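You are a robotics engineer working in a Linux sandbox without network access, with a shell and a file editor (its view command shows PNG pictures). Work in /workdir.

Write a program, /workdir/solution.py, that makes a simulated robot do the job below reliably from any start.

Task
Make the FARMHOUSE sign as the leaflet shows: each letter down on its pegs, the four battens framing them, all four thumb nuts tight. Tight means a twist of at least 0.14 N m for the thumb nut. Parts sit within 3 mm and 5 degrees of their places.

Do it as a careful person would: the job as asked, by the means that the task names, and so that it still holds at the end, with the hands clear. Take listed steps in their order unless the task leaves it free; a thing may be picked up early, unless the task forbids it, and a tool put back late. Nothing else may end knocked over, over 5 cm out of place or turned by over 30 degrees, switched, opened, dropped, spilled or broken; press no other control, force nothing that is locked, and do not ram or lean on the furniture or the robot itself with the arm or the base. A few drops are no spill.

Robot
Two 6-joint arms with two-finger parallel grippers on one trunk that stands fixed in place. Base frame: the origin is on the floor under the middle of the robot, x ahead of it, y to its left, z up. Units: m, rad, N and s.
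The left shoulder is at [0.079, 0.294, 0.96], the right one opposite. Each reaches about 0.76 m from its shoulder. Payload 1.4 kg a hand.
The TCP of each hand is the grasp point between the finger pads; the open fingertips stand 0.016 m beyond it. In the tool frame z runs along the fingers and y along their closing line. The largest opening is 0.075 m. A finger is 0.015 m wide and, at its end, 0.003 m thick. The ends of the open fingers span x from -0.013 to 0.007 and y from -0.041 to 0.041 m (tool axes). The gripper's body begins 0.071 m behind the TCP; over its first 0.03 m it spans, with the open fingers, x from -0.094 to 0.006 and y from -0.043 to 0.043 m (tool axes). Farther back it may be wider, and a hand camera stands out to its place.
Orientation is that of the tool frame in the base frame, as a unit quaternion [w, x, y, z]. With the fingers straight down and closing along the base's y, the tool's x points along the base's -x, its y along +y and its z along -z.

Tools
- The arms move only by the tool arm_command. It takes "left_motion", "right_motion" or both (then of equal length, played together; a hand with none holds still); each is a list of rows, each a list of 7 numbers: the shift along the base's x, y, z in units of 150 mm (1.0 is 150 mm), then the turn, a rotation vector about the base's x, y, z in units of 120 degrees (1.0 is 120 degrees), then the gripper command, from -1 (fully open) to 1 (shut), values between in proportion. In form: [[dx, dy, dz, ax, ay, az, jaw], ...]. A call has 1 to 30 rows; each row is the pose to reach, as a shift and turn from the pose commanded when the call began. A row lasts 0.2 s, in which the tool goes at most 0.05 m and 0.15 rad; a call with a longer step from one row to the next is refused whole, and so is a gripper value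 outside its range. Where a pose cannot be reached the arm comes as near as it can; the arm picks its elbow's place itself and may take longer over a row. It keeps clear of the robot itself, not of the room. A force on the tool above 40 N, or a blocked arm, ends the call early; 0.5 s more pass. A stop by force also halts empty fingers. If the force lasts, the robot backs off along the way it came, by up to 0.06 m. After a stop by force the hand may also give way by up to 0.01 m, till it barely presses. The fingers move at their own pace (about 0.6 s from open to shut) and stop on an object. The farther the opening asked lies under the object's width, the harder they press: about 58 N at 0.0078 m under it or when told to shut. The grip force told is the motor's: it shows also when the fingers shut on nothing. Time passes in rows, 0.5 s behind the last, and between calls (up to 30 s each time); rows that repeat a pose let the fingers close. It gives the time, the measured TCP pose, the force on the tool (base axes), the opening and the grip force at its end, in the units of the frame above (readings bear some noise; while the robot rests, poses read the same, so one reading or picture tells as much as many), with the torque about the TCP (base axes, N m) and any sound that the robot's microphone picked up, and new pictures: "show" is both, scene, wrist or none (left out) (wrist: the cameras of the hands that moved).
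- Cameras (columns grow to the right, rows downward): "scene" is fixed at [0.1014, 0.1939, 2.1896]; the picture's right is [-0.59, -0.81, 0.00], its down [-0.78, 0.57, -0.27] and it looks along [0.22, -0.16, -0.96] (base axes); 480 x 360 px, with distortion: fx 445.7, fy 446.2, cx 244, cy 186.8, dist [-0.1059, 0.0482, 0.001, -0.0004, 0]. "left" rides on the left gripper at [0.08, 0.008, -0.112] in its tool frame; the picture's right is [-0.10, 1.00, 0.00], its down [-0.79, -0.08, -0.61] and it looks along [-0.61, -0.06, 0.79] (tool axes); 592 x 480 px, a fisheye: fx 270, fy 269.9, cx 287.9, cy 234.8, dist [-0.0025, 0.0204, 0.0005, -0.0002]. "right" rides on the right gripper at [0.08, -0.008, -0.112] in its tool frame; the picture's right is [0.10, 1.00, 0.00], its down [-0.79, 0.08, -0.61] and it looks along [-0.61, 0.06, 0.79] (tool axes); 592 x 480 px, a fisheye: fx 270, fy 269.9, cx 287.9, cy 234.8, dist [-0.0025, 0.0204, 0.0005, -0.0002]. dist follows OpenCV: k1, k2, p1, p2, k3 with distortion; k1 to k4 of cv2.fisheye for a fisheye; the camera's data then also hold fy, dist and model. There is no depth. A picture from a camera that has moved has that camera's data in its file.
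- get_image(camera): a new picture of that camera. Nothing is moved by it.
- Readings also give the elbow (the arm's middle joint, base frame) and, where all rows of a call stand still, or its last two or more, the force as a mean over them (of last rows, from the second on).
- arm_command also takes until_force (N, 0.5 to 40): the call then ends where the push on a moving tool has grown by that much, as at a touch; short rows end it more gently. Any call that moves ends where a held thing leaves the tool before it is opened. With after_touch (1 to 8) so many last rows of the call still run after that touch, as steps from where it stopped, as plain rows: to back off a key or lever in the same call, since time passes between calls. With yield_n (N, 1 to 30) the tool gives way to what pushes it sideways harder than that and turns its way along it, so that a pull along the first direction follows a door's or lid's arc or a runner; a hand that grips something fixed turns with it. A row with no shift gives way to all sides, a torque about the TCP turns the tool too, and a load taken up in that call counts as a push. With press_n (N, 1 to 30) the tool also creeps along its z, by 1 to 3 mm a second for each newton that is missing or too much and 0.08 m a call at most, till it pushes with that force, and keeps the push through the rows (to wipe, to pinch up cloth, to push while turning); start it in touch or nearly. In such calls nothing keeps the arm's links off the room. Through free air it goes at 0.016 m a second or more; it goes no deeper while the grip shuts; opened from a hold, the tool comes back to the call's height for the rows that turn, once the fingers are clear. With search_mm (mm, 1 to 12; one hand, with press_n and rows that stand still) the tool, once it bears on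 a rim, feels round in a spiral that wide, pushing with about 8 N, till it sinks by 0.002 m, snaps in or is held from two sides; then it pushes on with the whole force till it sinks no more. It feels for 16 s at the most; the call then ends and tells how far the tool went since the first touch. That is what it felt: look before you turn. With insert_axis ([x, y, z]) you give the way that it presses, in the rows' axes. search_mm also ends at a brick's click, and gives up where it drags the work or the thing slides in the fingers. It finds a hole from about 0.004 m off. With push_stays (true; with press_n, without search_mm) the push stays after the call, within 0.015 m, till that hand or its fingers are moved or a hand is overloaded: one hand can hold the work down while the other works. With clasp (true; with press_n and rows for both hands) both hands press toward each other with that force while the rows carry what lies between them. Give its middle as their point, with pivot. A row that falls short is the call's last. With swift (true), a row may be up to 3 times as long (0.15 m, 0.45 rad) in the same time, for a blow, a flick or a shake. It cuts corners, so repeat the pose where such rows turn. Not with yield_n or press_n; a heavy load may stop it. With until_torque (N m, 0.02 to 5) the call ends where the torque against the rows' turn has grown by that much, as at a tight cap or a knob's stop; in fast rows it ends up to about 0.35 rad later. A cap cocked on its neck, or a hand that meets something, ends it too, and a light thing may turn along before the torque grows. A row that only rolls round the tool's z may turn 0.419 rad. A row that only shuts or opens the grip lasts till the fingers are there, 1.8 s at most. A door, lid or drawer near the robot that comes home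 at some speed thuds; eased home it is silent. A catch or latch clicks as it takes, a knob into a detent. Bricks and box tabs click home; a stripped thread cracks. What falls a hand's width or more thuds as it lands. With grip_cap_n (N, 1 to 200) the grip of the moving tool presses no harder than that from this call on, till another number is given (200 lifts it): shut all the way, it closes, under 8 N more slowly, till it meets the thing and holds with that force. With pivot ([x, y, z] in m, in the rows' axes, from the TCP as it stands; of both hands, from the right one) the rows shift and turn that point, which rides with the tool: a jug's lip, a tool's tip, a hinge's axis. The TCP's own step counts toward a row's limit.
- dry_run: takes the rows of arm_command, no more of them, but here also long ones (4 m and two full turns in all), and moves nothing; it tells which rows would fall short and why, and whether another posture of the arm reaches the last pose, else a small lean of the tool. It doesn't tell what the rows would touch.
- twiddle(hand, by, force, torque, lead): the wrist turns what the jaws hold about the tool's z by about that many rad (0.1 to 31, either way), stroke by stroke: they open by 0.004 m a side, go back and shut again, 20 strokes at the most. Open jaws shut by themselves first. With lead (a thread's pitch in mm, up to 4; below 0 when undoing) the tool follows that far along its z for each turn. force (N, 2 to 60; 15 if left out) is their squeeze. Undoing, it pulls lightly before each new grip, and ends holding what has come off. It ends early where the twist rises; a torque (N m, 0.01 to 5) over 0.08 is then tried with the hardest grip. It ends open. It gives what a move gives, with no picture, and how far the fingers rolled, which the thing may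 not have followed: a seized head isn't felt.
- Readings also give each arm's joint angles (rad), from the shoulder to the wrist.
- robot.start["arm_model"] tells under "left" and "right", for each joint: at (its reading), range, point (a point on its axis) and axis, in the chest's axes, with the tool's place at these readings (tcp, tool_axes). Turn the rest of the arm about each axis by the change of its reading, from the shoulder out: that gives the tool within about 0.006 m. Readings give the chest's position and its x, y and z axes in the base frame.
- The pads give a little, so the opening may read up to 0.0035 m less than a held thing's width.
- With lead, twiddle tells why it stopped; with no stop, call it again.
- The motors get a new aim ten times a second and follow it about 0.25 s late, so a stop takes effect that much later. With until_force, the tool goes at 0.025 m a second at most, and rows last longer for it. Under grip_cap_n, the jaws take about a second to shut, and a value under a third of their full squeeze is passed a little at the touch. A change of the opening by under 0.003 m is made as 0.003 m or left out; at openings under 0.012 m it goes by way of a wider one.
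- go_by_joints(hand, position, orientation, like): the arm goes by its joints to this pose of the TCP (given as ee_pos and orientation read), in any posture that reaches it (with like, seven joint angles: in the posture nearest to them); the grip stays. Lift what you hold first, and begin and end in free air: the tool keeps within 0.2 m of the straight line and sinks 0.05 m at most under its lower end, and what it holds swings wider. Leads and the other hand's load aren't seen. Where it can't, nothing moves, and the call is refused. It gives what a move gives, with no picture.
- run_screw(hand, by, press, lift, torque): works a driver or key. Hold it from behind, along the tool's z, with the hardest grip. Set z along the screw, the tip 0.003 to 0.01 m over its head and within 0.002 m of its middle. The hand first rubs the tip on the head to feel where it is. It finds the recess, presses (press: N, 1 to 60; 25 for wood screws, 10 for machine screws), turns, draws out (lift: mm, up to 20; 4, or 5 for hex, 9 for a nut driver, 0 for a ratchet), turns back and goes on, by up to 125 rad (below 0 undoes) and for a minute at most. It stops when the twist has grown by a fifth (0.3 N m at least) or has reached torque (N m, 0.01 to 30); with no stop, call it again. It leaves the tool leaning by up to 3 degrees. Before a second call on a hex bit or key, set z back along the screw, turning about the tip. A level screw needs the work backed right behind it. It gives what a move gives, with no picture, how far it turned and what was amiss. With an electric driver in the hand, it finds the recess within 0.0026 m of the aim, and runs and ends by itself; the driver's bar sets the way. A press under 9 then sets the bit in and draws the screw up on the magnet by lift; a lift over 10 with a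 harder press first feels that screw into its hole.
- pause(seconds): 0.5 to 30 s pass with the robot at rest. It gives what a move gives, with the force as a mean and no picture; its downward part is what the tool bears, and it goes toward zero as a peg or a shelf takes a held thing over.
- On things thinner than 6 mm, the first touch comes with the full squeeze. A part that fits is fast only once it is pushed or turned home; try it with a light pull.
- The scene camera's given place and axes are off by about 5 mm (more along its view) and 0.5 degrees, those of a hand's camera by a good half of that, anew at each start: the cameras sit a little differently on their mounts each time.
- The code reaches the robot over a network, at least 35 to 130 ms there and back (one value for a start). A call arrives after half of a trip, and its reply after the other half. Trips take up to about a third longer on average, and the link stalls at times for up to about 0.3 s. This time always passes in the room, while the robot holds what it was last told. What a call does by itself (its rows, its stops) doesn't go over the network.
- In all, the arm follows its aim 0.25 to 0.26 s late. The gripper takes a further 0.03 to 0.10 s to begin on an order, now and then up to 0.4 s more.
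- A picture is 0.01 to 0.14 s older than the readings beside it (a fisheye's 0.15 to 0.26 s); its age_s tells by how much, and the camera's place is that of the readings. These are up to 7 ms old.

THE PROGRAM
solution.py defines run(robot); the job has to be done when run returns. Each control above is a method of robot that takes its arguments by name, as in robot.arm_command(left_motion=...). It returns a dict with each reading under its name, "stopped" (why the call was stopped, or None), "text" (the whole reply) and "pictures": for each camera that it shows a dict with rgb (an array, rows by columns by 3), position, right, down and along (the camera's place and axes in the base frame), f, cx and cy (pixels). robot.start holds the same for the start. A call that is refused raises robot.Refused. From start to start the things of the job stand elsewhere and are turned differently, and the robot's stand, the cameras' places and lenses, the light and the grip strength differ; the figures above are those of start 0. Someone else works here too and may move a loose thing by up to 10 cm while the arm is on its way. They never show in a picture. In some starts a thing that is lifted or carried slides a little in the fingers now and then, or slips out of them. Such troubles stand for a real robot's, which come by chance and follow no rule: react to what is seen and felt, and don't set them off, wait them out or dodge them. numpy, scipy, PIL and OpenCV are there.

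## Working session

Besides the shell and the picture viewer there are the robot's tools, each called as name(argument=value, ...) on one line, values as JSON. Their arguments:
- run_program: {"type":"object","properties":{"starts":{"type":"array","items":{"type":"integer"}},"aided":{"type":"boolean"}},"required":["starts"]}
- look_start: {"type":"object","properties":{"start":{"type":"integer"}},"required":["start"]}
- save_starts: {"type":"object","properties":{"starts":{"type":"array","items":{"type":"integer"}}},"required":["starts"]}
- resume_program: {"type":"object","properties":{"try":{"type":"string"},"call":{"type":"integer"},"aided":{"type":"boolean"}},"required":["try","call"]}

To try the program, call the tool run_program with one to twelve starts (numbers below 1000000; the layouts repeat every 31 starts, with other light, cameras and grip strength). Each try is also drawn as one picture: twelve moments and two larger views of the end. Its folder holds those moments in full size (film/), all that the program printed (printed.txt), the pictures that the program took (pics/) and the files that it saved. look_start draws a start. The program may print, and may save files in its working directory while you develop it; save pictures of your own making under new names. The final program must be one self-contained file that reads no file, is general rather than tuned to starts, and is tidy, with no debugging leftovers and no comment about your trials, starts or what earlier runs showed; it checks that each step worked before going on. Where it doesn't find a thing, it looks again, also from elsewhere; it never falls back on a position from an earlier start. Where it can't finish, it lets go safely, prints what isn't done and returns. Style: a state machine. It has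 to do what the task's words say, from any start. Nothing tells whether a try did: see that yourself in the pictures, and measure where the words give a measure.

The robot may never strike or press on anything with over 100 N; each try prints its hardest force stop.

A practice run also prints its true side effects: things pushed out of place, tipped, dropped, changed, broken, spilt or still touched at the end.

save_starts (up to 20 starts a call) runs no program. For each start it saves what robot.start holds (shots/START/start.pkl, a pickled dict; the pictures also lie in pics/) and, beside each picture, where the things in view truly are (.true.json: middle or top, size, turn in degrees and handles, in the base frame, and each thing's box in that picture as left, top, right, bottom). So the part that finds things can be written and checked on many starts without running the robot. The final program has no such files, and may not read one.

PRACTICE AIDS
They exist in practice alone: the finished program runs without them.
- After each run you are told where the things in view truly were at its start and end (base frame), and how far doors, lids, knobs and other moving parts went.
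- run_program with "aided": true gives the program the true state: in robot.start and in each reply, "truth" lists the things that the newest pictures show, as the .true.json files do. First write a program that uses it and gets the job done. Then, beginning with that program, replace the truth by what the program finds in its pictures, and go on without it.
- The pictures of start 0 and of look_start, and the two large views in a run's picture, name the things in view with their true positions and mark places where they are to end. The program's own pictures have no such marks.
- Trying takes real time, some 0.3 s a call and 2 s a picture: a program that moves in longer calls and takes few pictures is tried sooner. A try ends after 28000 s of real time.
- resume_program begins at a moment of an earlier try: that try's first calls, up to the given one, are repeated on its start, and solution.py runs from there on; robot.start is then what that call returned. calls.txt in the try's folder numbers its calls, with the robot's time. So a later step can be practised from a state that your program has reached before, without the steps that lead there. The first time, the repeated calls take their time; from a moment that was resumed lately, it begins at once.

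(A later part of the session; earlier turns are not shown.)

```bash
cd /workdir; cat src/p6_plan.py
```

```text
# ---------------------------------------------------------------- the table and what lies on it

BOARD_SOLID = (BOARD, shift(z=MAT_Z / 2))
PINS = [(PIN, frame(at=foot)) for foot in PEGS] + [(STUD, frame(at=foot)) for foot in STUDS]
PLACES = {LETTERS[name]: [letter_place(name)] for name in WORD}
PLACES[SHORT] = [flat(side * STUD_X * MM, 0, SHORT.height / 2, np.pi / 2) for side in (-1, 1)]
PLACES[LONG] = [shift(0, side * STUD_Y * MM, LONG.height / 2) for side in (-1, 1)]
PLACES[NUT] = [frame(at=foot + UP * (LONG.height + NUT.height / 2)) for foot in STUDS]
LEAFLET_X, LEAFLET_Y, WALL_X = 0.29, 0.2, 0.6
STEPS = ("letter", "short batten", "long batten", "nut")


def gap_to(solids, points):
    """The least distance of points from (shape, pose) solids, up to 30 mm."""
    least = 30 * MM
    low, high = points.min(0), points.max(0)
    for shape, pose in solids:
        centre = pose[:3, 3]
        if norm(centre - np.clip(centre, low, high)) < shape.radius + shape.height + least:
            least = min(least, shape.gap((points - centre) @ pose[:3, :3]).min())
    return least


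def height_above_ground(points):
    return min(points[:, 2].min() - TABLE_Z, gap_to([BOARD_SOLID, (MAT, MAT_PLACE)], points))


def on_table(shape, pose):
    """Whether a part could lie there; the pictures on the leaflet are no parts."""
    x, y, z = pose[:3, 3]
    on_leaflet = abs(x) < LEAFLET_X - 0.05 and y > (LEAFLET_Y if shape.kind == "letter" else LEAFLET_Y + 0.08)
    highest = 50 * MM if abs(x) < 0.33 and abs(y) < 0.1 else 10 * MM
    return abs(x) < 0.62 and -0.21 < y < 0.42 and TABLE_Z - 8 * MM < z < highest and not on_leaflet


class Part:
    """A part of the kit: its pose in the board's frame, if known, and the place it has been put on.

    For a nut, laid_axis is its axis as it was last let go, and rounds counts how often it has been found tight.
    """

    def __init__(self, shape):
        self.shape = shape
        self.pose, self.merit, self.place = None, 0.0, None
        self.last_seen = None
        self.failures = 0
        self.inspected, self.laid_axis, self.rounds = False, np.zeros(3), 0

    def forget(self):
        if self.pose is not None:
            self.last_seen = self.pose[:3, 3]
        self.pose, self.merit, self.place = None, 0.0, None
        self.inspected, self.laid_axis, self.rounds = False, np.zeros(3), 0

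    def covers(self, shape, pose):
        """Whether another thing at that pose would be this one, seen again."""
        offset = pose[:3, 3] - self.pose[:3, 3]
        return ((norm(offset[:2]) < 20 * MM and (abs(offset[2]) < 11 * MM or shape is self.shape))
                or self.shape.gap(apply(inverse(self.pose), pose[:3, 3])) < 5 * MM
                or shape.gap(apply(inverse(pose), self.pose[:3, 3])) < 5 * MM)


class Lost(Trouble):
    """A part is not where it should be."""

    def __init__(self, part):
        super().__init__(f"the {part.shape.name} does not show where it should be")
        part.forget()


class Table:
    """What is known of the parts."""

    def __init__(self):
        self.parts = [Part(shape) for shape, places in PLACES.items() for _ in places]

    def solids(self, but=None):
        return [(part.shape, part.pose) for part in self.parts if part.pose is not None and part is not but]

    def landmarks(self):
        return [(part.shape, part.pose) for part in self.parts if part.place is not None and part.shape is not NUT]

    def missing(self):
        return [part for part in self.parts if part.pose is None]

    def open_parts(self):
        """The parts of the first step that is not done."""
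        for kind in STEPS:
            parts = [part for part in self.parts if part.shape.kind == kind and part.place is None]
            if parts:
                return parts
        return []

    def free_places(self, shape):
        return [place for place in PLACES[shape] if not any(part.place is place for part in self.parts)]

    def note(self, shape, fit):
        """Takes in a sighting, unless a better one contradicts it."""
        rivals = [part for part in self.parts if part.pose is not None and part.covers(shape, fit.pose)]
        if not on_table(shape, fit.pose) or any(part.place is not None or part.merit >= fit.merit for part in rivals):
            return
        loose = [part for part in self.parts if part.shape is shape and part.place is None]
        own = min(loose, key=lambda part: (part not in rivals, part.merit), default=None)
        if own is not None and own.merit < fit.merit:
            for part in rivals:
                part.forget()
            own.pose, own.merit, own.inspected = fit.pose, fit.merit, False

    def search(self, view, around, reach, floor=MAT_Z):
        """Looks in a picture for the kinds of parts that are missing or doubtful."""
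        wanted = {part.shape for part in self.parts if part.place is None
                  and (part.pose is None or (part.shape.kind == "letter" and part.merit < 0.6 * part.shape.size))}
        names = [name for name in WORD if LETTERS[name] in wanted]
        found = [(LETTERS[name], fit) for name, fit in find_letters(view, names, floor, around, reach)] if names else []
        if SHORT in wanted:
            found += [(SHORT, fit) for fit in find_battens(view, SHORT, floor, around, reach + 0.05, np.arange(0, 180, 4) * DEG)]
        if LONG in wanted:
            found += [(LONG, fit) for fit in find_battens(view, LONG, floor, around, 0.35, np.arange(-21, 21.1, 1.5) * DEG)]
        if NUT in wanted:
            found += [(NUT, fit) for fit in find_nuts(view, floor, around, reach + 0.05)]
        for shape, fit in sorted(found, key=lambda pair: -pair[1].merit):
            if fit.share > 0.75:
                fit.pose = resting(shape, fit.pose, view.eye)
                self.note(shape, fit)


# ---------------------------------------------------------------- planning holds and moves

PAD, KNOB = np.array([0, 0, 10 * MM]), np.array([-3 * MM, 0, 10 * MM])
HOVER = 35 * MM
GIVE = 4 * MM
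BATTEN_LEANS = np.array([0, 6, -6, 12, -12, 18, -18, 24, -24, 30, -30, 36, -36]) * DEG
FAR_NUT_LEANS = np.array([0, 25, -25, 35, -35, 45, -45, 55, -55]) * DEG
PITCHES = np.array([10, 0, 20, 30, 40, -12]) * DEG
SCREWING_PITCHES, NUT_YAW = np.array([10, 20]) * DEG, 125 * DEG
FETCHING_PITCHES = np.array([-33, -22, -6, 10, 24, 36, 47]) * DEG
FARTHEST_NUT, LONGEST_PULL = 0.73, 0.075
RELEASE_TILTS = np.array([0, 14, 24, 54, 100, 106, 180]) * DEG
NUT_STOPS = [(x, y) for x in (-0.372, 0.372) for y in np.arange(-0.11, 0.12, 0.055)]
NUT_STOPS += [(x, y) for x in np.arange(-0.21, 0.22, 0.07) for y in (-0.12, 0.12)]


def hand_outline():
    """Points on one finger, with the jaws shut, and on the hand's body and camera."""
    finger = []
    for z in (16, 12, 8, 4, 0, -6, -12, -20, -28, -38, -47, -56):
        thickness = np.interp(z, FINGER_BACK[::-1, 2], FINGER_BACK[::-1, 1])
        far = np.interp(z, [-56, *FINGER_PAD[:0:-1, 2]], [-71, *FINGER_PAD[:0:-1, 0]]) - 1
        finger += [(x, y, z) for x in np.linspace(far, 6.5, int((6.5 - far) / (4 if z > -10 else 8)) + 2)
                   for y in (0, thickness)]
    body = [(x, y, -60) for x in np.linspace(-94, 10, 11) for y in np.linspace(-46, 46, 9)]
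    camera = [(x, y, z) for x in (68, 94) for y in (-21, 0, 21) for z in (-99, -123)]
    return np.array(finger) * MM, np.array(body + camera) * MM


FINGER_POINTS, BODY_POINTS = hand_outline()
WRIST_POINTS = np.array([(-44, 0, -166), (-44, 0, -240)]) * MM


def over_the_wall(tool):
    """How much too near the hand or the wrist comes to the wall at the table's right end."""
    return max(apply(tool, BODY_POINTS)[:, 0].max() + 15 * MM, apply(tool, WRIST_POINTS)[:, 0].max() + 90 * MM) - WALL_X


def hand_points(opening):
    finger = FINGER_POINTS + [0, opening / 2, 0]
    return np.vstack([finger, finger * [1, -1, 1], BODY_POINTS])


def hand_gap(part, solids, points):
    """The room around a hand's points. A nut may sit deeper or shallower than planned, so the body needs more."""
    gap = gap_to(solids, points)
    return min(gap, gap_to(solids, points[-len(BODY_POINTS):]) - 6 * MM) if part.shape is NUT else gap


def reach_cost(arm, tool):
    """How awkward a pose is for an arm; infinite where it is out of reach or too near the trunk."""
    joints = arm.joints_for(tool)
    room = arm.room(joints)
    body = apply(tool, BODY_POINTS)
    ahead, aside, _ = apply(arm.calibration.board, body).T
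    inward = aside * arm.outward
    near = ahead[inward > -0.25].min(initial=1)
    if (room < 0.01 or inward.max() > 0.24 or near < 0.14 or over_the_wall(tool) > 0
            or any(np.abs(joints - other).max() < 0.12 for other in arm.refused)):
        return np.inf
    x, y, z = tool[:3, 3]
    front = np.maximum(LEAFLET_Y, (z < 0.06) * (y + 0.01 - np.maximum(np.sign(x) * (x - body[:, 0]) - 0.03, 0)))
    leaflet = (body[:, 1] - front - 0.2 * body[:, 2])[np.abs(body[:, 0]) < LEAFLET_X + 0.06 * (z < 0.06)].max(initial=0)
    stretch, fold = max(-20 * DEG - joints[2], 0), max(joints[2] - 45 * DEG, 0)
    return 8 * max(0.2 - room, 0) + stretch + 4 * stretch ** 2 + 6 * fold + 60 * (max(0.175 - near, 0) + leaflet)


def pose_cost(arm, tool):
    """The reach cost of a pose together with the way up from it."""
    cost = reach_cost(arm, tool)
    return cost if np.isinf(cost) else max(cost, reach_cost(arm, shift(z=HOVER) @ tool))


class Hold:
    """A way to hold a part: the tool in the part's frame as it comes to grip, and once it has gripped.

    A pressed hold is taken with the fingertips on the ground. The spares are by how much the jaws may come wider.
    """

    def __init__(self, coming, tool, width, cost, spares, pressed):
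        self.coming, self.tool, self.width, self.cost, self.pressed = coming, tool, width, cost, pressed
        self.openings = [min(width + spare * MM, FULL_OPENING) for spare in spares]
        self.opening = self.openings[0]


def tips_down(R, middle, floor, opening):
    """The tool, turned by R, with its pads around a vertical line and its fingertips just over a floor."""
    tool = frame(R, middle - R @ PAD)
    return shift(z=floor + 2 * MM - apply(tool, hand_points(opening)[:-len(BODY_POINTS)])[:, 2].min()) @ tool


def holds_on(shape, grips, lean):
    """Holds on a flat part; a batten that is taken with a lean turns square to the pads as they close."""
    pressed = abs(lean) > 15 * DEG
    spares = (28, 16) if pressed else (16, 11, 7)
    for rank, (x, y, closing, width) in enumerate(grips):
        for flip in (0, 180):
            for pitch in PITCHES:
                R, low = pointing((closing - 90 + flip) * DEG, pitch), -shape.height / 2
                for rise in (0,) if pressed else (0, 3 * MM):
                    height = low + rise + (9.5 + 6.5 * abs(np.sin(pitch)) - 6 * (1 - np.cos(pitch))) * MM
                    middle = np.array([x * MM, y * MM, height])
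                    tool, leaning = frame(R, middle - R @ PAD), turn([lean, 0, 0]) @ R
                    coming = frame(leaning, middle + UP * 12 * MM * abs(np.sin(lean)) - leaning @ PAD)
                    if pressed:
                        coming = tips_down(leaning, middle, low, (width + spares[0]) * MM)
                    cost = 0.2 * rank + 1.5 * abs(pitch - 8 * DEG) + 6 * abs(lean) + rise / (3 * MM)
                    yield Hold(coming, tool, width * MM, cost, spares, pressed)


def holds_on_nut(pose, pitches, lean=0.0):
    """Holds on a nut's knob; a lean lays the hand flatter, for reach. The gripped nut's y runs from pad to pad."""
    axis, centre = pose[:3, 2], pose[:3, 3]
    floor, heading = centre[2] + (NUT.rim @ pose[2, :3]).min(), np.arctan2(axis[1], axis[0])
    for yaw in heading + np.arange(0, 360, 15) * DEG:
        across = pointing(yaw)[:, 1]
        skew = axis @ across
        if abs(skew) < 0.6:
            square = unit(axis - skew * across)
            gripped = frame(np.c_[np.cross(across, square), across, square], centre)
            for pitch in pitches:
                R = turn(lean * np.cross(across, UP)) @ pointing(yaw, pitch)
                middle = centre + axis * 1.5 * MM + pointing(yaw, pitch)[:, 2] * 3 * MM
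                middle -= (skew * 1.5 * MM + np.tan(lean) * 6 * MM) * across
                coming, closed = (tips_down(R, middle, floor, NUT.WIDTH + spare) for spare in (16 * MM, 0))
                cost = abs(pitch - SCREWING_PITCHES[0]) + 6 * abs(skew) + 3 * abs(lean)
                cost += 8 * max(pitch - 45 * DEG, -25 * DEG - pitch, 0)
                tool = inverse(gripped) @ shift(z=-2 * MM) @ closed
                yield Hold(inverse(pose) @ coming, tool, NUT.WIDTH, cost, (16,), True)


class Plan:
    """Which arms take a part by which holds, and where to; place is None for a stop on the way."""

    def __init__(self, part, holds, goal, place, cost):
        self.part, self.holds, self.goal, self.place, self.cost = part, holds, goal, place, cost


class Planner:
    def __init__(self, table, arms):
        self.table, self.arms = table, arms
        self.tried = []

    def obstacles(self, part, pose):
        return self.table.solids(but=part) + PINS + ([BOARD_SOLID] if pose[2, 3] < 5 * MM else [])

    def pick_cost(self, arm, part, pose, hold):
        """The cost of taking a part with a hold; sets the hold's opening to what leaves most room."""
        tool = pose @ hold.coming
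        cost = pose_cost(arm, tool)
        if np.isinf(cost):
            return cost
        solids, best = self.obstacles(part, pose) + [(part.shape, pose)], -1
        for opening in hold.openings:
            points = apply(tool, hand_points(opening))
            gap = hand_gap(part, solids, points) if height_above_ground(points) > 1.5 * MM else -1
            if gap > best:
                best, hold.opening = gap, opening
            if best > 5 * MM:
                break
        tried = sum(side == arm.side and norm(six(inverse(other) @ tool) * [1, 1, 1, 0.1, 0.1, 0.1]) < 0.02
                    for side, other in self.tried)
        return cost + hold.cost + 2 * tried + max(6 - best / MM, 0) ** 2 / 6 if best > 1 * MM else np.inf

    def put_cost(self, arm, part, goal, tool_in_part, width, give=0.0):
        """The cost of putting a held part down; give is how far the fingertips may reach below the ground."""
        tool = shift(z=GIVE * (part.shape is NUT and goal[2, 3] > LONG.height)) @ goal @ tool_in_part
        points = apply(tool, hand_points(width + 5 * MM))
        if points[-len(BODY_POINTS):, 2].min() < MAT_Z + 6 * MM:
            return np.inf
        cost = pose_cost(arm, tool)
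        if np.isinf(cost):
            return cost
        gap = hand_gap(part, self.obstacles(part, goal), points)
        if gap < 0.5 * MM or height_above_ground(points + UP * give) < 0.5 * MM:
            return np.inf
        return cost + max(4 - gap / MM, 0) ** 2 / 6

    def picks(self, part, pose, pitches=SCREWING_PITCHES):
        """For each team of arms, the holds that each of them can get, cheapest first."""
        shape = part.shape
        for team in [self.arms] if shape is LONG else [[arm] for arm in self.arms]:
            far = pitches is FETCHING_PITCHES and part.failures > 3 and 0.65 < norm(team[0].offset(pose[:3, 3])) < 0.78
            for lean in BATTEN_LEANS if isinstance(shape, Batten) else FAR_NUT_LEANS if far else [0]:
                options = {}
                for arm in team:
                    holds = (holds_on_nut(pose, pitches[-2:] if far else pitches, lean) if shape is NUT
                             else self.holds(arm, shape, pose, lean))
                    costs = [(self.pick_cost(arm, part, pose, hold), hold) for hold in holds]
                    options[arm] = sorted((pair for pair in costs if np.isfinite(pair[0])), key=lambda pair: pair[0])
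                if all(options.values()):
                    yield options
                    if max(own[0][0] for own in options.values()) < 0.6:
                        break

    @staticmethod
    def holds(arm, shape, pose, lean):
        """The holds on a flat part; on a long batten, those at the arm's own end that look outward."""
        if shape is not LONG:
            return holds_on(shape, shape.grips, lean)
        grips = [grip for grip in shape.grips if grip[0] * pose[0, 0] * arm.outward > 0]
        return [hold for hold in holds_on(shape, grips, lean) if hold.tool[0, 0] * hold.tool[0, 3] > 0]

    def best(self, part, picks, goals):
        """The cheapest plan that takes a part to one of the (goal, place) pairs, or None."""
        best = None
        for options in picks:
            for goal, place in goals:
                holds, total = {}, 0.0
                for arm, own in options.items():
                    least = np.inf
                    for cost, hold in own:
                        if cost < least:
                            cost += self.put_cost(arm, part, goal, hold.tool, hold.width, GIVE * hold.pressed)
                            if cost < least:
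                                least, holds[arm] = cost, hold
                    total += least / len(options)
                if np.isfinite(total) and (best is None or total < best.cost):
                    best = Plan(part, holds, goal, place, total)
        return best

    def goals(self, part):
        """The (goal, place) pairs of a part; the far long batten goes on first, unless that keeps failing."""
        shape = part.shape
        places = self.table.free_places(shape)[-1 if shape is LONG and part.failures < 3 else 0:]
        turns = (NUT_YAW,) if shape is NUT else (0, np.pi) if shape.symmetric else (0,)
        return [(place @ flat(0, 0, 0, yaw), place) for place in places for yaw in turns]

    def direct(self, part, pose):
        if part.shape is NUT and tilt_of(pose) > 20 * DEG:
            return None
        return self.best(part, list(self.picks(part, pose)), self.goals(part))

    def stops(self, part):
        """Free poses on the mat for a part, those nearest to where it belongs first."""
        shape = part.shape
        spots = [(x, -0.118) for x in np.arange(-0.36, 0.361, 0.02)]
        spots += [(side * 0.365, y) for side in (-1, 1) for y in np.arange(-0.1, 0.11, 0.025)]
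        homes = np.array([place[:2, 3] for place in self.table.free_places(shape)] or [part.pose[:2, 3]])
        spots.sort(key=lambda spot: norm(homes - spot, axis=1).min() + 0.3 * norm(part.pose[:2, 3] - spot))
        solids = self.table.solids(but=part) + [BOARD_SOLID]
        rim = shape.rim * [1, 1, 0]
        for x, y in spots:
            poses = [flat(x, y, MAT_Z + shape.height / 2, yaw) for yaw in np.arange(0, 360, 30) * DEG]
            poses = [pose for pose in poses if gap_to(solids, apply(pose, rim)) > 13 * MM
                     and (np.abs(apply(inverse(MAT_PLACE) @ pose, rim)[:, :2]) < MAT.outline.max(0) + 4 * MM).all()]
            if poses:
                yield poses

    def by_way_of_a_stop(self, part):
        """A plan that first lays a part down where it can be taken better, or None."""
        picks, best = list(self.picks(part, part.pose)), None
        if not picks:
            return None
        for count, poses in enumerate(self.stops(part)):
            for pose in poses:
                first = self.best(part, picks, [(pose, None)])
                second = first and (best is None or first.cost < best.cost) and self.direct(part, pose)
                if second and (best is None or first.cost + second.cost < best.cost):
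                    first.cost += second.cost
                    best = first
            if best and count >= 1:
                break
        return best

    def onward_cost(self, part, spot, upright):
        """How well a nut could go on from a stop: to a stud if it stands upright, else by another turn."""
        pose = lying(NUT, np.eye(3), np.r_[spot, 0])
        if gap_to(self.table.solids(but=part), pose[None, :3, 3]) < 29 * MM:
            return np.inf
        if not upright:
            return 15 * min(abs(norm(arm.offset(pose[:3, 3])) - 0.38) for arm in self.arms) + 2 * (abs(spot[0]) < 0.3)
        onward = self.direct(part, pose)
        homes = [norm(place[:2, 3] - spot) for place in self.table.free_places(NUT)]
        return onward.cost if onward else 5 + 10 * min(homes, default=0)

    def nut_stop(self, part):
        """A plan that lays a nut on a stop, as nearly upright as one move can turn it, or None."""
        picks = []
        for options in self.picks(part, part.pose, FETCHING_PITCHES):
            (arm, own), = options.items()
            by_angle = {round(np.arctan2(*hold.tool[[0, 2], 2]) / (5 * DEG)): (cost, hold) for cost, hold in own[::-1]}
            picks.append({arm: sorted(by_angle.values(), key=lambda pair: pair[0])})
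        picks = sorted(picks, key=lambda options: min(own[0][0] for own in options.values()))[:2]
        best, onward = None, {}
        for tilt in RELEASE_TILTS[RELEASE_TILTS < tilt_of(part.pose) + 20 * DEG]:
            upright = tilt < 30 * DEG
            turns = [turn(UP * yaw) @ turn([0, way * tilt, 0]) for yaw in np.arange(0, 360, 30) * DEG for way in (1, -1)]
            for spot in NUT_STOPS:
                plan = self.best(part, picks, [(lying(NUT, R, np.r_[spot, 0]), None) for R in turns])
                if plan and (not best or plan.cost + 3 * tilt < best.cost):
                    if (spot, upright) not in onward:
                        onward[spot, upright] = self.onward_cost(part, spot, upright)
                    plan.cost += 3 * tilt + 4 * (not upright) + onward[spot, upright]
                    best = plan if plan.cost < (best.cost if best else np.inf) else best
        return best

    def plan(self, part):
        direct = self.direct(part, part.pose)
        if direct and (direct.cost < 3 or part.shape is LONG):
            return direct
        other = self.nut_stop(part) if part.shape is NUT else self.by_way_of_a_stop(part)
        return other if other and (not direct or other.cost + 1.5 < direct.cost) else direct

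    def fetch_cost(self, part, spot):
        """The cost of the best hold on a nut that would stand at a spot."""
        if min(norm(arm.offset(spot)) for arm in self.arms) > FARTHEST_NUT:
            return np.inf
        picks = self.picks(part, lying(NUT, np.eye(3), spot), FETCHING_PITCHES)
        return min((own[0][0] for options in picks for own in options.values()), default=np.inf)

    def pull_nut(self, part):
        """For a nut out of reach: by arm, a tool that is hooked over the nut, and a way nearer; else None."""
        top = part.pose[:3, 3] + UP * NUT.height / 2
        if top[1] < MAT_EDGE or np.isfinite(self.fetch_cost(part, top)):
            return None
        arm = min(self.arms, key=lambda arm: norm(arm.offset(top)))
        away = unit(arm.offset(top))
        ways = [np.array([x, y, 0]) for x in np.arange(-0.12, 0.121, 0.03)
                for y in {max(back, MAT_EDGE + 20 * MM - top[1]) for back in (-0.03, -0.06, -0.09)}]

        def cost_of(way):
            ends = [min(self.fetch_cost(part, top + way + (aside, 4 * MM, 0)), 9) for aside in (-12 * MM, 12 * MM)]
            return np.mean(ends) + 20 * norm(way) + 20 * way @ away

        way = min((way for way in ways if norm(way) > 10 * MM), key=cost_of)
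        if way @ away > -10 * MM and cost_of(way) >= 9:
            return None
        return self.hooks(part, {arm: (top, way * min(LONGEST_PULL / norm(way), 1))}, 17 * MM, 42 * DEG)

    def pull_batten(self, part):
        """The same for a long batten. One that lies behind the mat comes as far as the mat's edge."""
        nearest = MAT_EDGE + 3 * MM if part.pose[1, 3] > MAT_EDGE + 5 * MM else 0.1
        tops = {arm: apply(part.pose, (0.22 * arm.outward * np.sign(part.pose[0, 0]), 0, LONG.height / 2)) for arm in self.arms}
        ways = {arm: (top, np.array([0, np.clip(nearest - top[1], -LONGEST_PULL, 0), 0])) for arm, top in tops.items()}
        way = min((way for _, way in ways.values()), key=lambda way: way[1])
        swept = np.vstack([apply(shift(*(share * way)) @ part.pose, LONG.rim) for share in (0.5, 1)])
        if norm(way) < 20 * MM or gap_to(self.table.solids(but=part), swept) < 5 * MM:
            return None
        return self.hooks(part, ways, 20 * MM, 24 * DEG)

    def hooks(self, part, ways, beyond, steepest):
        """For each arm's point on a part and way to go, the best pose with the fingertips behind that point."""
        pull = {}
        for arm, (top, way) in ways.items():
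            away, least = arm.offset(top), np.inf
            for yaw in np.arctan2(away[1], away[0]) + np.arange(-45, 46, 15) * DEG:
                for pitch in np.arange(steepest, 67 * DEG, 3 * DEG):
                    for roll in np.array([-90, -75, 75, 90]) * DEG:
                        R = pointing(yaw, pitch) @ turn(UP * roll)
                        tool = frame(R, top + unit(R[:, 2] * [1, 1, 0]) * beyond - R[:, 2] * 16 * MM)
                        stroke = [shift(*(share * way - UP * 3 * MM)) @ tool for share in (0, 1)]
                        cost = max(pose_cost(arm, pose) for pose in stroke) + 6 * pitch + abs(np.cos(roll))
                        cost += 3 * norm(unit(R[:, 2] * [1, 1, 0]) + unit(way))
                        if cost < least:
                            points = np.vstack([apply(pose, hand_points(0)) for pose in stroke])
                            if min(height_above_ground(points), gap_to(self.obstacles(part, part.pose), points)) > 3 * MM:
                                pull[arm], least = (tool, way), cost
        return pull if len(pull) == len(ways) else None

    @staticmethod
    def swing(arm, place, grasp, height, until=None):
        """True joint angles that turn a hand about a stud, from as far clockwise as it gets to the other end."""
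        def tool(yaw):
            turned = place @ flat(0, 0, 0, yaw) @ grasp
            return shift(z=height - turned[2, 3]) @ turned

        def reached(yaw):
            return arm.room(arm.joints_for(tool(yaw))) > 0.17 and np.isfinite(reach_cost(arm, tool(yaw)))

        ends = [NUT_YAW, NUT_YAW]
        for end, step in ((0, -4 * DEG), (1, 4 * DEG)):
            while reached(ends[end] + step):
                ends[end] += step
        low, high = ends[0], ends[1] if until is None else until
        return [arm.joints_for(tool(yaw)) for yaw in np.linspace(low, high, int((high - low) / 0.38) + 2)]

    def stroke(self, arm, part):
        """The swing of a hand that turns a nut on its stud; the farther that is, the more the fingers are pitched."""
        pitch = np.interp(norm(arm.offset(part.place[:3, 3])), (0.45, 0.53), (10 * DEG, 26 * DEG))
        knob = KNOB + ((0, -2.5, 2)[part.failures % 3] * MM, 0, 0)
        return self.swing(arm, part.place, frame(pointing(0, pitch)) @ frame(at=-knob), LONG.height + 20 * MM)

    def side_view(self, part, sights):
        """An arm and a pose from which a nut shows from the side, unlike the earlier sights; or None."""
        pose, best, least = lying(NUT, np.eye(3), part.pose[:3, 3]), None, np.inf
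        for hold in holds_on_nut(pose, FETCHING_PITCHES):
            tool = shift(z=HOVER) @ pose @ hold.coming
            sight = unit(apply(tool, nominal_mount("left")[:3, 3]) - pose[:3, 3])
            apart = min([norm(sight - other) for other in sights] + [1.0])
            cost = 6 * (1 - apart) + (2 if sights else 6) * abs(np.arccos(sight[2]) - 62 * DEG)
            if cost < least and gap_to(self.table.solids() + PINS, apply(tool, hand_points(hold.opening))) > 8 * MM:
                for arm in self.arms:
                    if cost + reach_cost(arm, tool) < least:
                        best, least = (arm, tool), cost + reach_cost(arm, tool)
        return best

    @staticmethod
    def viewpoint(arm, spot, distance, yaw=None):
        """A pose from which the arm's camera sees a spot well, or None."""
        sight = np.array([-np.sin(20 * DEG), 0, np.cos(20 * DEG)])
        best, least = None, np.inf
        for own in np.arange(0, 360, 30) * DEG:
            for pitch in np.array([-25, -10, 5, 20, 35]) * DEG:
                R = pointing(own, pitch)
                for stretch in (1, 1.25, 1.55):
                    tool = frame(R, spot - R @ (stretch * distance * sight + nominal_mount(arm.side)[:3, 3]))
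                    cost = abs(pitch + 10 * DEG) + 2 * (stretch - 1)
                    cost += 0.3 * abs(arm.joints_for(tool)[5]) if yaw is None else abs(wrap(own - yaw))
                    if cost < least and apply(tool, hand_points(FULL_OPENING))[:, 2].min() > 55 * MM:
                        cost += reach_cost(arm, tool)
                        if cost < least:
                            best, least = tool, cost
        return best
```

```bash
cd /workdir; cat src/p7_cell.py
```

```text
# ---------------------------------------------------------------- looking and moving over the table

IN_HAND = np.array([3 * MM, 3 * MM, 3 * MM, 0.1, 0.1, 0.1])
ON_STUDS = np.array([1.5 * MM, 1.5 * MM, 1.5 * MM, 0.004, 0.004, 0.004])
NUT_IN_HAND = np.array([3 * MM, 0.5 * MM, 0.1 * MM, 0.002, 0.002, 0.002])
SURVEY = [(0.1, -0.125), (0.28, -0.125), (0.41, -0.06), (0.41, 0.08), (0.36, 0.22), (0.17, 0.15), (0.2, 0.28),
          (0.5, 0.18), (0.5, -0.1), (0.0, 0.0), (0.2, 0.0)]


class Cell:
    """The robot at its table: pictures tied to the board, and moves that keep clear of things."""

    def __init__(self, robot):
        self.body = Body(robot)
        self.calibration = self.body.calibration
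        self.arms = list(self.body.arms.values())
        self.table = Table()
        self.planner = Planner(self.table, self.arms)
        self.parked = set()
        self.load, self.held = None, {}

    def see(self, arm, learn=True):
        """A picture, with its tool's pose fitted to the board where that is in sight."""
        view = self.body.look(arm)
        doubt = self.calibration.doubt(arm.side, arm.q, arm.way)
        if np.trace(doubt[3:, 3:]) > 0.03 ** 2:
            view.tool = self.calibration.board @ arm.tool
            board = find_board(view, self.calibration.state[2])
            view.tool = arm.tool if board is None else inverse(board) @ view.tool
            doubt = doubt if board is None else 100 * MODEL_DOUBT
        fit = self.tie(arm, view, doubt)
        if not view.tied and arm.gains is not None and (np.abs(view.tool[:3, 3]) < (0.33, 0.09, 0.1)).all():
            fit = self.find_pushed_board(arm, view)
        if view.tied:
            view.tool = fit.pose
            if learn:
                self.calibration.update(arm.side, arm.q, arm.way, fit.pose, fit.information)
            if arm.gains is None:
                arm.gains = colour_gains(view)
        view.to_arm = inverse(view.tool) @ arm.tool
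        return view

    def tie(self, arm, view, doubt, reaches=(8, 5, 3, 2, 2)):
        if arm in self.held:
            self.load.pose = view.tool @ self.held[arm]
        fit = fit_board(view, 4 * doubt, reaches, self.table.solids(), self.table.landmarks())
        view.tied = fit.share > 0.6 and fit.count > 80
        return fit

    def find_pushed_board(self, arm, view):
        """Fits a board that has been pushed aside, from guesses ever farther out; loose parts have stayed behind."""
        calibration, before = self.calibration, self.calibration.board
        covariance = calibration.covariance.copy()
        calibration.loosen_board(7 * MM)
        doubt = calibration.doubt(arm.side, arm.q, arm.way)
        for count in range(450):
            yaw = (count % 3 - 1) * 0.3 * DEG * np.sqrt(count)
            view.tool = frame(turn(UP * yaw) @ arm.tool[:3, :3], arm.tool[:3, 3] + 3.5 * MM * spiral(count))
            fit = self.tie(arm, view, doubt, (8, 8, 6, 4, 3, 2, 2))
            if fit.share > 0.8 and fit.count > 150:
                calibration.loosen_board(30 * MM)
                calibration.update(arm.side, arm.q, arm.way, fit.pose, fit.information)
                for part in self.table.parts:
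                    if part.pose is not None and part.place is None:
                        part.pose = inverse(calibration.board) @ before @ part.pose
                return fit
        calibration.covariance, view.tool, view.tied = covariance, arm.tool, False
        return None

    def measure(self, view, part, pose, spread=LYING):
        """Fits a part near a pose; gives None if it is not there."""
        shape, others = part.shape, self.table.solids(but=part)
        if shape is NUT:
            return self.measure_nut(view, part, pose, others)

        def starts():
            yield pose
            yield fit_lying(view, shape, pose, others).pose
            for slide in np.array([3.5, -3.5, 7, -7, 11, -11]) * MM:
                for axis in view.tool[:3, :3].T:
                    yield shift(*(slide * axis)) @ pose

        best = Fit(pose)
        for start in starts():
            fit = view.fit(shape.close_edges, pose, spread, (6, 4, 2, 2), others, start=start)
            best = fit if fit.merit > best.merit else best
            if best.share > 0.92:
                break
        return best if best.share > 0.8 and best.count > 25 else None

    def measure_nut(self, view, part, pose, others):
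        """A held nut shows little of itself: the grip tells its height, and the opening vouches where no fit does."""
        if part is not self.load:
            fit = fit_nut_nearby(view, pose, others)
            return fit if fit.share > 0.55 and fit.count > 20 else None
        farther = shift(*(NUT.NEARER * unit((pose[:3, 3] - view.eye) * [1, 1, 0])))
        fit = view.fit(NUT.edges, inverse(farther) @ pose, NUT_IN_HAND, (8, 5, 3, 2, 2), others)
        if fit.share > 0.6 and fit.count > 8:
            fit.pose = farther @ fit.pose
            return fit
        return Fit(pose) if abs(view.opening - NUT.WIDTH) < 4 * MM else None

    def locate(self, part, arms, spread=LYING, just_seen=False):
        """Measures a part with the cameras of the hands that are at it, and gives their views."""
        views, poses = {}, {}
        for arm in arms:
            views[arm] = self.see(arm, learn=len(self.held) < 2)
            guess = views[arm].tool @ self.held[arm] if self.held else part.pose
            fit = self.measure(views[arm], part, guess, spread) or (just_seen and Fit(guess))
            if not fit:
                raise Lost(part)
            poses[arm] = fit.pose
        part.pose = fit.pose
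        if len(arms) == 2:
            ends = {self.end_of(arm, pose): pose for arm, pose in poses.items()}
            a, b = (apply(ends[end], np.r_[part.shape.holes[end], 0]) for end in (0, 1))
            across = unit(np.cross(ends[0][:3, 2] + ends[1][:3, 2], b - a))
            part.pose = frame(np.c_[unit(b - a), across, np.cross(unit(b - a), across)], (a + b) / 2)
        for arm in self.held:
            self.held[arm] = inverse(views[arm].tool) @ part.pose
        return views

    @staticmethod
    def end_of(arm, pose):
        """Which of a long batten's two holes is on this arm's side."""
        return int(pose[0, 0] * arm.outward > 0)

    def check_neighbours(self, view, part):
        """Measures the loose parts in sight near a part again, and forgets those that are gone."""
        for other in self.table.parts:
            if other is part or other.pose is None or other.place is not None or other.shape in (LONG, NUT):
                continue
            if norm(other.pose[:3, 3] - part.pose[:3, 3]) < 0.1:
                shown = view.visible_edges(other.shape.edges, other.pose, self.table.solids(but=other))
                if len(shown) > 0.7 * len(other.shape.edges(apply(inverse(other.pose), view.eye))):
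                    fit = self.measure(view, other, other.pose)
                    if fit:
                        other.pose = fit.pose

    def outline(self, arm):
        """Points of the hand and of what it holds, in the tool's frame."""
        points = hand_points(arm.opening)
        if arm not in self.held:
            return points
        return np.vstack([points, apply(self.held[arm], self.load.shape.rim)])

    def route(self, arm, goal):
        """True joint angles that lead up, across and down to a pose."""
        points, solids = self.outline(arm), self.table.solids(but=self.load) + PINS
        for height in (28 * MM, 42 * MM, 60 * MM) if arm in self.held else (60 * MM,):
            def raised(tool):
                rise = max(height - apply(tool, points)[:, 2].min(), 0)
                return arm.within_reach(shift(-max(over_the_wall(tool), 0), 0, rise) @ tool)

            start, end = arm.joints_for(raised(arm.tool)), arm.joints_for(raised(goal))
            tools = [raised(arm.tool_at(joints)) for joints in np.linspace(start, end, 40)]
            if min(gap_to(solids, apply(tool, points)) for tool in tools) > 10 * MM:
                break
        steps = np.array([six(inverse(A) @ B) for A, B in zip(tools, tools[1:])])
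        rows = np.r_[0, np.cumsum(np.maximum(norm(steps[:, :3], axis=1) / 0.038, norm(steps[:, 3:], axis=1) / 0.118))]
        picks = np.interp(np.linspace(0, rows[-1], int(rows[-1]) + 2), rows, np.arange(40))
        across = [arm.joints_for(between(tools[min(int(i), 38)], tools[min(int(i), 38) + 1], i - min(int(i), 38)))
                  for i in picks]
        return arm.line(arm.tool, tools[0], 0.025) + across + across[-1:] + arm.line(tools[-1], arm.within_reach(goal), 0.025)

    def make_way(self, busy):
        for arm in self.arms:
            if arm not in busy:
                self.park(arm)

    def travel(self, goals):
        """Takes arms to their poses, after the arm that has none has made way."""
        self.make_way(goals)
        self.parked -= set(goals)
        self.body.follow({arm: self.route(arm, goal) for arm, goal in goals.items()})

    def park(self, arm):
        if arm not in self.parked:
            rest = inverse(self.calibration.board) @ frame(pointing(0), (0.33, -0.41 * arm.outward, 0.94))
            self.body.follow({arm: self.route(arm, rest)})
            self.parked.add(arm)

    def look_at(self, arm, spot, distance, yaw=None):
        tool = self.planner.viewpoint(arm, np.asarray(spot), distance, yaw)
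        if tool is None:
            return None
        self.travel({arm: tool})
        return self.see(arm)
```

```bash
cd /workdir; sed -n 1,330p src/p8_job.py
```

```text
# ---------------------------------------------------------------- the job

ENGAGE = {"letter": PEG_HEIGHT, "short batten": STUD_HEIGHT, "long batten": STUD_HEIGHT - LONG.height / 2,
          "nut": STUD_HEIGHT - LONG.height}
TOLERANCE = 1.1 * MM
PRESS = -5 * UP
MOST_FAILURES, MOST_TROUBLES = 12, 90
STROKE_OPENING = NUT.WIDTH + 16 * MM
LOOSE_TURNS, TWIST = 4.2, 0.27


class Job:
    """The state machine: each state is a method that returns the next one."""

    def __init__(self, robot):
        self.robot = robot
        self.cell = Cell(robot)
        self.body, self.table, self.planner = self.cell.body, self.cell.table, self.cell.planner
        self.plan = self.pull = None
        self.attempts, self.pinned, self.grasps = 0, set(), {}
        self.aims, self.origins = {}, {}
        self.troubles = self.surveys = 0

    def run(self, state):
        while state:
            try:
                state = state()
            except (Trouble, self.robot.Refused) as trouble:
                print(f"{state.__name__}: {trouble}")
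                self.troubles += 1
                state = self.recover if self.troubles < MOST_TROUBLES + 10 else None

    def wake(self):
        """Finds the board with each hand's camera."""
        for arm in self.cell.arms:
            self.body.take_command(arm)
            for x, y in ((0.33, 0.15), (0.4, 0.1), (0.28, 0.1)):
                if self.cell.see(arm).tied:
                    break
                self.cell.travel({arm: inverse(self.cell.calibration.board)
                                  @ frame(pointing(0), (x, -y * arm.outward, 0.97))})
            else:
                print("The board is not in sight.")
                return self.finish
        return self.calibrate

    def calibrate(self):
        """Looks at the board in several postures, which tells how far each arm's readings are off."""
        for arm in self.cell.arms:
            side = arm.outward
            for x, distance, yaw in ((0.18, 0.28, 0), (0.2, 0.22, 55), (0.12, 0.2, -30), (0.18, 0.2, 90)):
                self.cell.look_at(arm, (side * x, -0.01, 0), distance, (90 + side * yaw) * DEG)
        return self.survey

    def survey(self):
        """Looks over the table until no part is missing, each time from other places."""
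        aside = 0.045 * unit(spiral(self.surveys))
        self.surveys += 1
        for spots, wanted in ((SURVEY[:6], self.table.parts), (SURVEY[6:], self.table.open_parts())):
            for arm in self.cell.arms[::-1]:
                for x, y in spots:
                    spot = aside + (arm.outward * x, y, MAT_Z)
                    view = any(part.pose is None for part in wanted) and self.cell.look_at(arm, spot, 0.22)
                    if view:
                        self.table.search(view, spot, 0.14)
        for part in self.table.open_parts():
            part.failures += 3 * (part.pose is None)
        return self.choose

    def seek(self):
        """Looks for the missing parts where they were last seen, then everywhere."""
        for part in self.table.missing():
            for distance, yaw in ((0.26, None), (0.22, 30 * DEG), (0.22, 150 * DEG)):
                if part.pose is None and part.last_seen is not None:
                    spot = np.r_[part.last_seen[:2], MAT_Z]
                    arm = min(self.cell.arms, key=lambda arm: -arm.outward * spot[0])
                    view = self.cell.look_at(arm, spot, distance, yaw)
                    for floor in (MAT_Z, 8 * MM):
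                        if view and part.pose is None:
                            self.table.search(view, spot, 0.15, floor)
            part.last_seen = None
        return self.survey if any(part.pose is None for part in self.table.open_parts()) else self.choose

    def choose(self):
        """Picks the next part of the present step and plans its way."""
        parts = self.table.open_parts()
        if self.troubles > MOST_TROUBLES or any(part.failures > MOST_FAILURES for part in parts):
            return self.finish
        if not parts:
            return self.tighten
        known = [part for part in parts if part.pose is not None]
        if len(known) < len(parts):
            return self.seek
        for part in known:
            part.pose = resting(part.shape, part.pose)
        if known[0].shape is NUT:
            return self.choose_nut
        known.sort(key=lambda part: part.pose[1, 3] if part.shape is LONG else abs(PLACES[part.shape][0][0, 3]))
        for part in known:
            self.plan = self.planner.direct(part, part.pose)
            if self.plan and self.plan.cost < 2 + part.failures:
                return self.vet
        self.plan = min(filter(None, map(self.planner.plan, known)), key=lambda plan: plan.cost, default=None)
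        if known[0].shape is LONG and (not self.plan or self.plan.cost > 4.5):
            self.pull = self.planner.pull_batten(known[0])
            if self.pull:
                self.plan = Plan(known[0], {}, known[0].pose, None, 0)
                return self.drag
        return self.vet if self.plan else self.doubt

    def doubt(self):
        """Has the parts for which no way was found sought and measured anew."""
        for part in self.table.open_parts():
            part.failures += 3
            part.forget()
        return self.choose

    def choose_nut(self):
        """Picks the nut that lies nearest to a free stud, and plans its way once it is known how it lies."""
        def distance(part):
            return min(norm(place[:2, 3] - part.pose[:2, 3]) for place in self.table.free_places(NUT))

        part = min(self.table.open_parts(), key=lambda part: distance(part) + 0.05 * part.failures)
        for place in self.table.free_places(NUT):
            if norm((place[:3, 3] - part.pose[:3, 3]) * [1, 1, 0.5]) < 8 * MM:
                part.pose = part.place = place
                return self.choose
        self.plan = Plan(part, {}, part.pose, None, 0)
        self.pull = self.planner.pull_nut(part)
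        if self.pull:
            return self.drag
        if not part.inspected:
            return self.inspect
        self.plan = self.planner.plan(part)
        if not self.plan:
            part.failures += 2
            part.forget()
        return self.vet if self.plan else self.choose

    def drag(self):
        """Draws a part that lies too far away nearer, with a finger hooked over its far edge."""
        part, planned, aims = self.plan.part, self.plan.goal, {}
        self.cell.travel({arm: shift(z=HOVER) @ tool for arm, (tool, _) in self.pull.items()})
        self.body.jaws(dict.fromkeys(self.pull, 0.0))
        views = self.cell.locate(part, self.pull)
        for arm, (tool, _) in self.pull.items():
            if part.shape is NUT:
                part.pose = frame(planned[:3, :3], resting(NUT, part.pose, views[arm].eye)[:3, 3])
            miss = (part.pose @ inverse(planned) @ tool - tool)[:3, 3] * [1, 1, 0]
            if norm(miss) > 12 * MM:
                raise Trouble(f"the {part.shape.name} lies otherwise than planned")
            aims[arm] = shift(*miss) @ tool @ views[arm].to_arm
        self.body.settle({arm: shift(z=12 * MM) @ aim for arm, aim in aims.items()}, 3 * MM)
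        self.body.move({arm: shift(z=-2 * MM) @ aim for arm, aim in aims.items()}, 0.004, free=False)
        self.body.move({arm: shift(*way) @ arm.tool for arm, (_, way) in self.pull.items()}, 0.005, bearing=-3 * UP)
        self.body.relax(aims)
        self.body.move({arm: shift(z=HOVER + 10 * MM) @ arm.tool for arm in aims}, 0.01, free=False)
        part.pose = shift(*(0.7 * np.mean([way for _, way in self.pull.values()], 0))) @ part.pose
        part.failures += 1
        part.forget()
        return self.choose

    def inspect(self):
        """Looks at a nut from several sides till it is plain which way up it lies."""
        part, sights, total, clearest = self.plan.part, [], 0, (0, None)
        for _ in range(4):
            arm, tool = self.planner.side_view(part, sights) or (None, None)
            if arm is None:
                break
            self.cell.travel({arm: tool})
            self.body.jaws({arm: STROKE_OPENING})
            view = self.cell.see(arm)
            sights.append(unit(view.eye - part.pose[:3, 3]))
            fits = fit_nut_all_ways(view, part.pose[:3, 3], self.table.solids(but=part))
            closeness = max(fit.closeness for fit in fits)
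            if closeness > 0.5:
                axes = np.array([fit.pose[:3, 2] for fit in fits])
                likeness = np.array([nut_likeness(view, fit) for fit in fits])
                end_on = abs(axes[likeness.argmax()] @ sights[-1]) > 0.8
                weight = ramp(closeness, 0.5, 0.75) ** 2 * (0.1 if end_on else 1)
                total = total + weight * (likeness + 0.08 * axes @ part.laid_axis)
                clearest = max(clearest, (weight, fits), key=lambda pair: pair[0])
                if total.max() > total[axes @ axes[total.argmax()] < np.cos(45 * DEG)].max() + 0.15:
                    break
            elif not clearest[1] and len(sights) > 1:
                raise Lost(part)
        if clearest[1]:
            part.pose = resting(NUT, clearest[1][total.argmax()].pose)
        part.inspected = True
        return self.choose

    def vet(self):
        """Has the robot confirm that it can take the plan's poses."""
        plan = self.plan
        self.cell.make_way(plan.holds)
        for arm, hold in plan.holds.items():
            for tool in (plan.part.pose @ hold.coming, plan.goal @ hold.tool):
                if not self.body.allows(arm, tool) or not self.body.allows(arm, shift(z=HOVER) @ tool):
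                    return self.choose
        return self.approach

    def approach(self):
        """Brings the open hands over the part and measures it from there."""
        part, holds = self.plan.part, self.plan.holds
        planned = part.pose
        self.cell.travel({arm: shift(z=HOVER) @ planned @ hold.coming for arm, hold in holds.items()})
        self.body.jaws({arm: hold.opening for arm, hold in holds.items()})
        for height in (19 * MM, 0):
            views = self.cell.locate(part, holds, just_seen=part.shape is NUT and not height)
            if part.shape is NUT:
                part.pose = frame(planned[:3, :3], part.pose[:3, 3])
            for arm, hold in holds.items():
                if height:
                    self.cell.check_neighbours(views[arm], part)
                change = six(inverse(planned @ hold.coming) @ part.pose @ hold.coming)
                if norm(change[:3]) > 12 * MM or norm(change[3:]) > 10 * DEG:
                    raise Trouble(f"the {part.shape.name} lies otherwise than planned")
            self.aims = {arm: shift(z=height) @ part.pose @ hold.coming @ views[arm].to_arm for arm, hold in holds.items()}
            self.body.settle(self.aims, 2.5 * MM + height / 4)
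        return self.grip

    def grip(self):
        """Shuts the fingers, lifts the part a little and measures how it sits in them."""
        part, holds = self.plan.part, self.plan.holds
        pressed = {arm: aim for arm, aim in self.aims.items() if holds[arm].pressed}
        rolls = bool(pressed) and part.shape is not NUT
        if rolls:
            self.body.jaws({arm: hold.width + 14 * MM for arm, hold in holds.items()})
        if pressed:
            self.body.move({arm: shift(z=-(2 + 3 * rolls) * MM) @ aim for arm, aim in pressed.items()}, 0.003, push=-3 * UP)
        if any(arm.tool[2, 3] > aim[2, 3] + 9 * MM for arm, aim in self.aims.items()):
            raise Trouble(f"the fingers stand on the {part.shape.name}")
        aims = self.aims | {arm: shift(z=arm.tool[2, 3] - aim[2, 3]) @ aim for arm, aim in pressed.items()}
        misses = {arm: six(inverse(aims[arm]) @ arm.tool) * [1, 0, 1, 0, 1, 0] for arm in holds}
        self.origins = self.aims
        for squeeze in (7, 200) if rolls else (200,):
            self.body.jaws(dict.fromkeys(holds, 0.0), squeeze)
        if any(abs(arm.opening - hold.width) > 8 * MM for arm, hold in holds.items()):
            raise Trouble(f"the fingers missed the {part.shape.name}")
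        self.cell.load = part
        self.cell.held = {arm: inverse(hold.tool @ small(misses[arm])) for arm, hold in holds.items()}
        self.body.move({arm: shift(z=25 * MM) @ arm.tool for arm in holds}, 0.01, free=False)
        self.attempts, self.pinned = 0, set()
        return self.carry

    def sight_load(self):
        """Measures the held part, and keeps for each arm the tool's pose in that part's frame."""
        cell = self.cell
        views = cell.locate(cell.load, list(cell.held), IN_HAND)
        self.grasps = {arm: inverse(cell.held[arm]) @ view.to_arm for arm, view in views.items()}

    def tools_for(self, pose):
        return {arm: pose @ grasp for arm, grasp in self.grasps.items()}

    def carry(self):
        """Takes the part over its goal."""
        plan = self.plan
        self.sight_load()
        if any(np.isinf(self.planner.put_cost(arm, plan.part, plan.goal, inverse(grasp), arm.opening - 3 * MM, 1.5 * GIVE))
               for arm, grasp in self.cell.held.items()):
            raise Trouble(f"the {plan.part.shape.name} sits otherwise in the fingers than planned")
        self.take_over(shift(z=10 * MM + (0 if plan.place is None else ENGAGE[plan.part.shape.kind])) @ plan.goal)
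        return self.lay_down if plan.place is None else self.align

    def take_over(self, above):
        if len(self.grasps) == 1:
            self.cell.travel(self.tools_for(above))
            return
        height = STUD_HEIGHT + 18 * MM + LONG.height / 2
        for pose in (self.cell.load.pose, above):
            self.body.move(self.tools_for(shift(z=height - pose[2, 3]) @ pose), 0.012, free=False)

    def lay_down(self):
        """Sets the part down at its stop on the mat."""
        for height, push in ((6 * MM, None), (0, -1.5 * UP)):
            self.sight_load()
            self.body.move(self.tools_for(shift(z=height) @ self.plan.goal), 0.005, free=False, push=push)
        return self.release

    def holes(self, pose):
        """The lower ends of the held part's holes at a pose."""
        shape = self.plan.part.shape
        return apply(pose, at_height(shape.holes, 0 if shape is LONG else -shape.height / 2))

    def align(self):
        """Steers the holes over their pegs or studs, just above the tips. A nut that did not come up is on its stud."""
        part = self.plan.part
        stray = 0.4 * MM * np.clip(self.attempts - 1, 0, 3) if part.shape is NUT else 1.2 * MM * (self.attempts > 0)
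        tips = shift(*(stray * unit(spiral(self.attempts)) + UP * ENGAGE[part.shape.kind])) @ self.plan.goal
        for step in range(6):
            self.sight_load()
            miss = part.pose[:3, 3] - tips[:3, 3]
            if part.shape is NUT and self.attempts and not step and miss[2] < 0.5 * MM and norm(miss[:2]) < 4 * MM:
                self.pinned = set(self.grasps)
                break
            steer = self.steer_one if len(self.grasps) == 1 else self.steer_two
            if steer(tips, TOLERANCE + 0.25 * MM * max(step - 1, 0)):
                break
        else:
            self.sight_load()
        return self.engage if part.shape is NUT else self.insert

    def steer_one(self, tips, tolerance):
        """Corrects one hand so that its shoulder alone will lower the holes onto the tips; True if they are there."""
        (arm,), pose = self.grasps, self.plan.part.pose
        holes = self.holes(pose)
        rates = arm.rates(holes.mean(0))
        slope = rates[:3, 1] / rates[2, 1]
        errors = self.holes(tips) - holes
        height = -errors[:, 2].mean()
        misses = (errors + slope * height)[:, :2]
        worst = norm(misses, axis=1).max()
        if not 1.5 * MM < height < 7 * MM or worst > 5 * MM or np.ptp(errors[:, 2]) > 2.5 * MM:
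            self.body.move(self.tools_for(shift(*(slope * 4 * MM)) @ tips), 0.003)
        elif worst > tolerance:
            wanted = np.r_[misses.mean(0), wrap(yaw_of(tips) - yaw_of(pose))]
            rates = np.r_[rates[:2] - np.outer(slope[:2], rates[2]), rates[5:]]
            self.body.follow({arm: [arm.joints + np.r_[0, 0, 0, np.linalg.solve(rates[:, 3:], 0.8 * wanted)]]})
        else:
            return True
        return False

    def steer_two(self, tips, tolerance):
        """Corrects the hands whose end of a long batten is not on its stud yet; True if those ends are over the tips."""
        pose = self.plan.part.pose
        errors = (self.holes(shift(z=5 * MM) @ tips) - self.holes(pose)) * [not self.pinned, 1, 1]
        loose = {arm: errors[self.cell.end_of(arm, pose)] for arm in self.grasps if arm not in self.pinned}
        if all(norm(error[:2]) < tolerance + 0.6 * MM and abs(error[2]) < 4.5 * MM for error in loose.values()):
            return True
        self.body.move({arm: shift(*error) @ arm.tool for arm, error in loose.items()}, 0.003, free=False)
```

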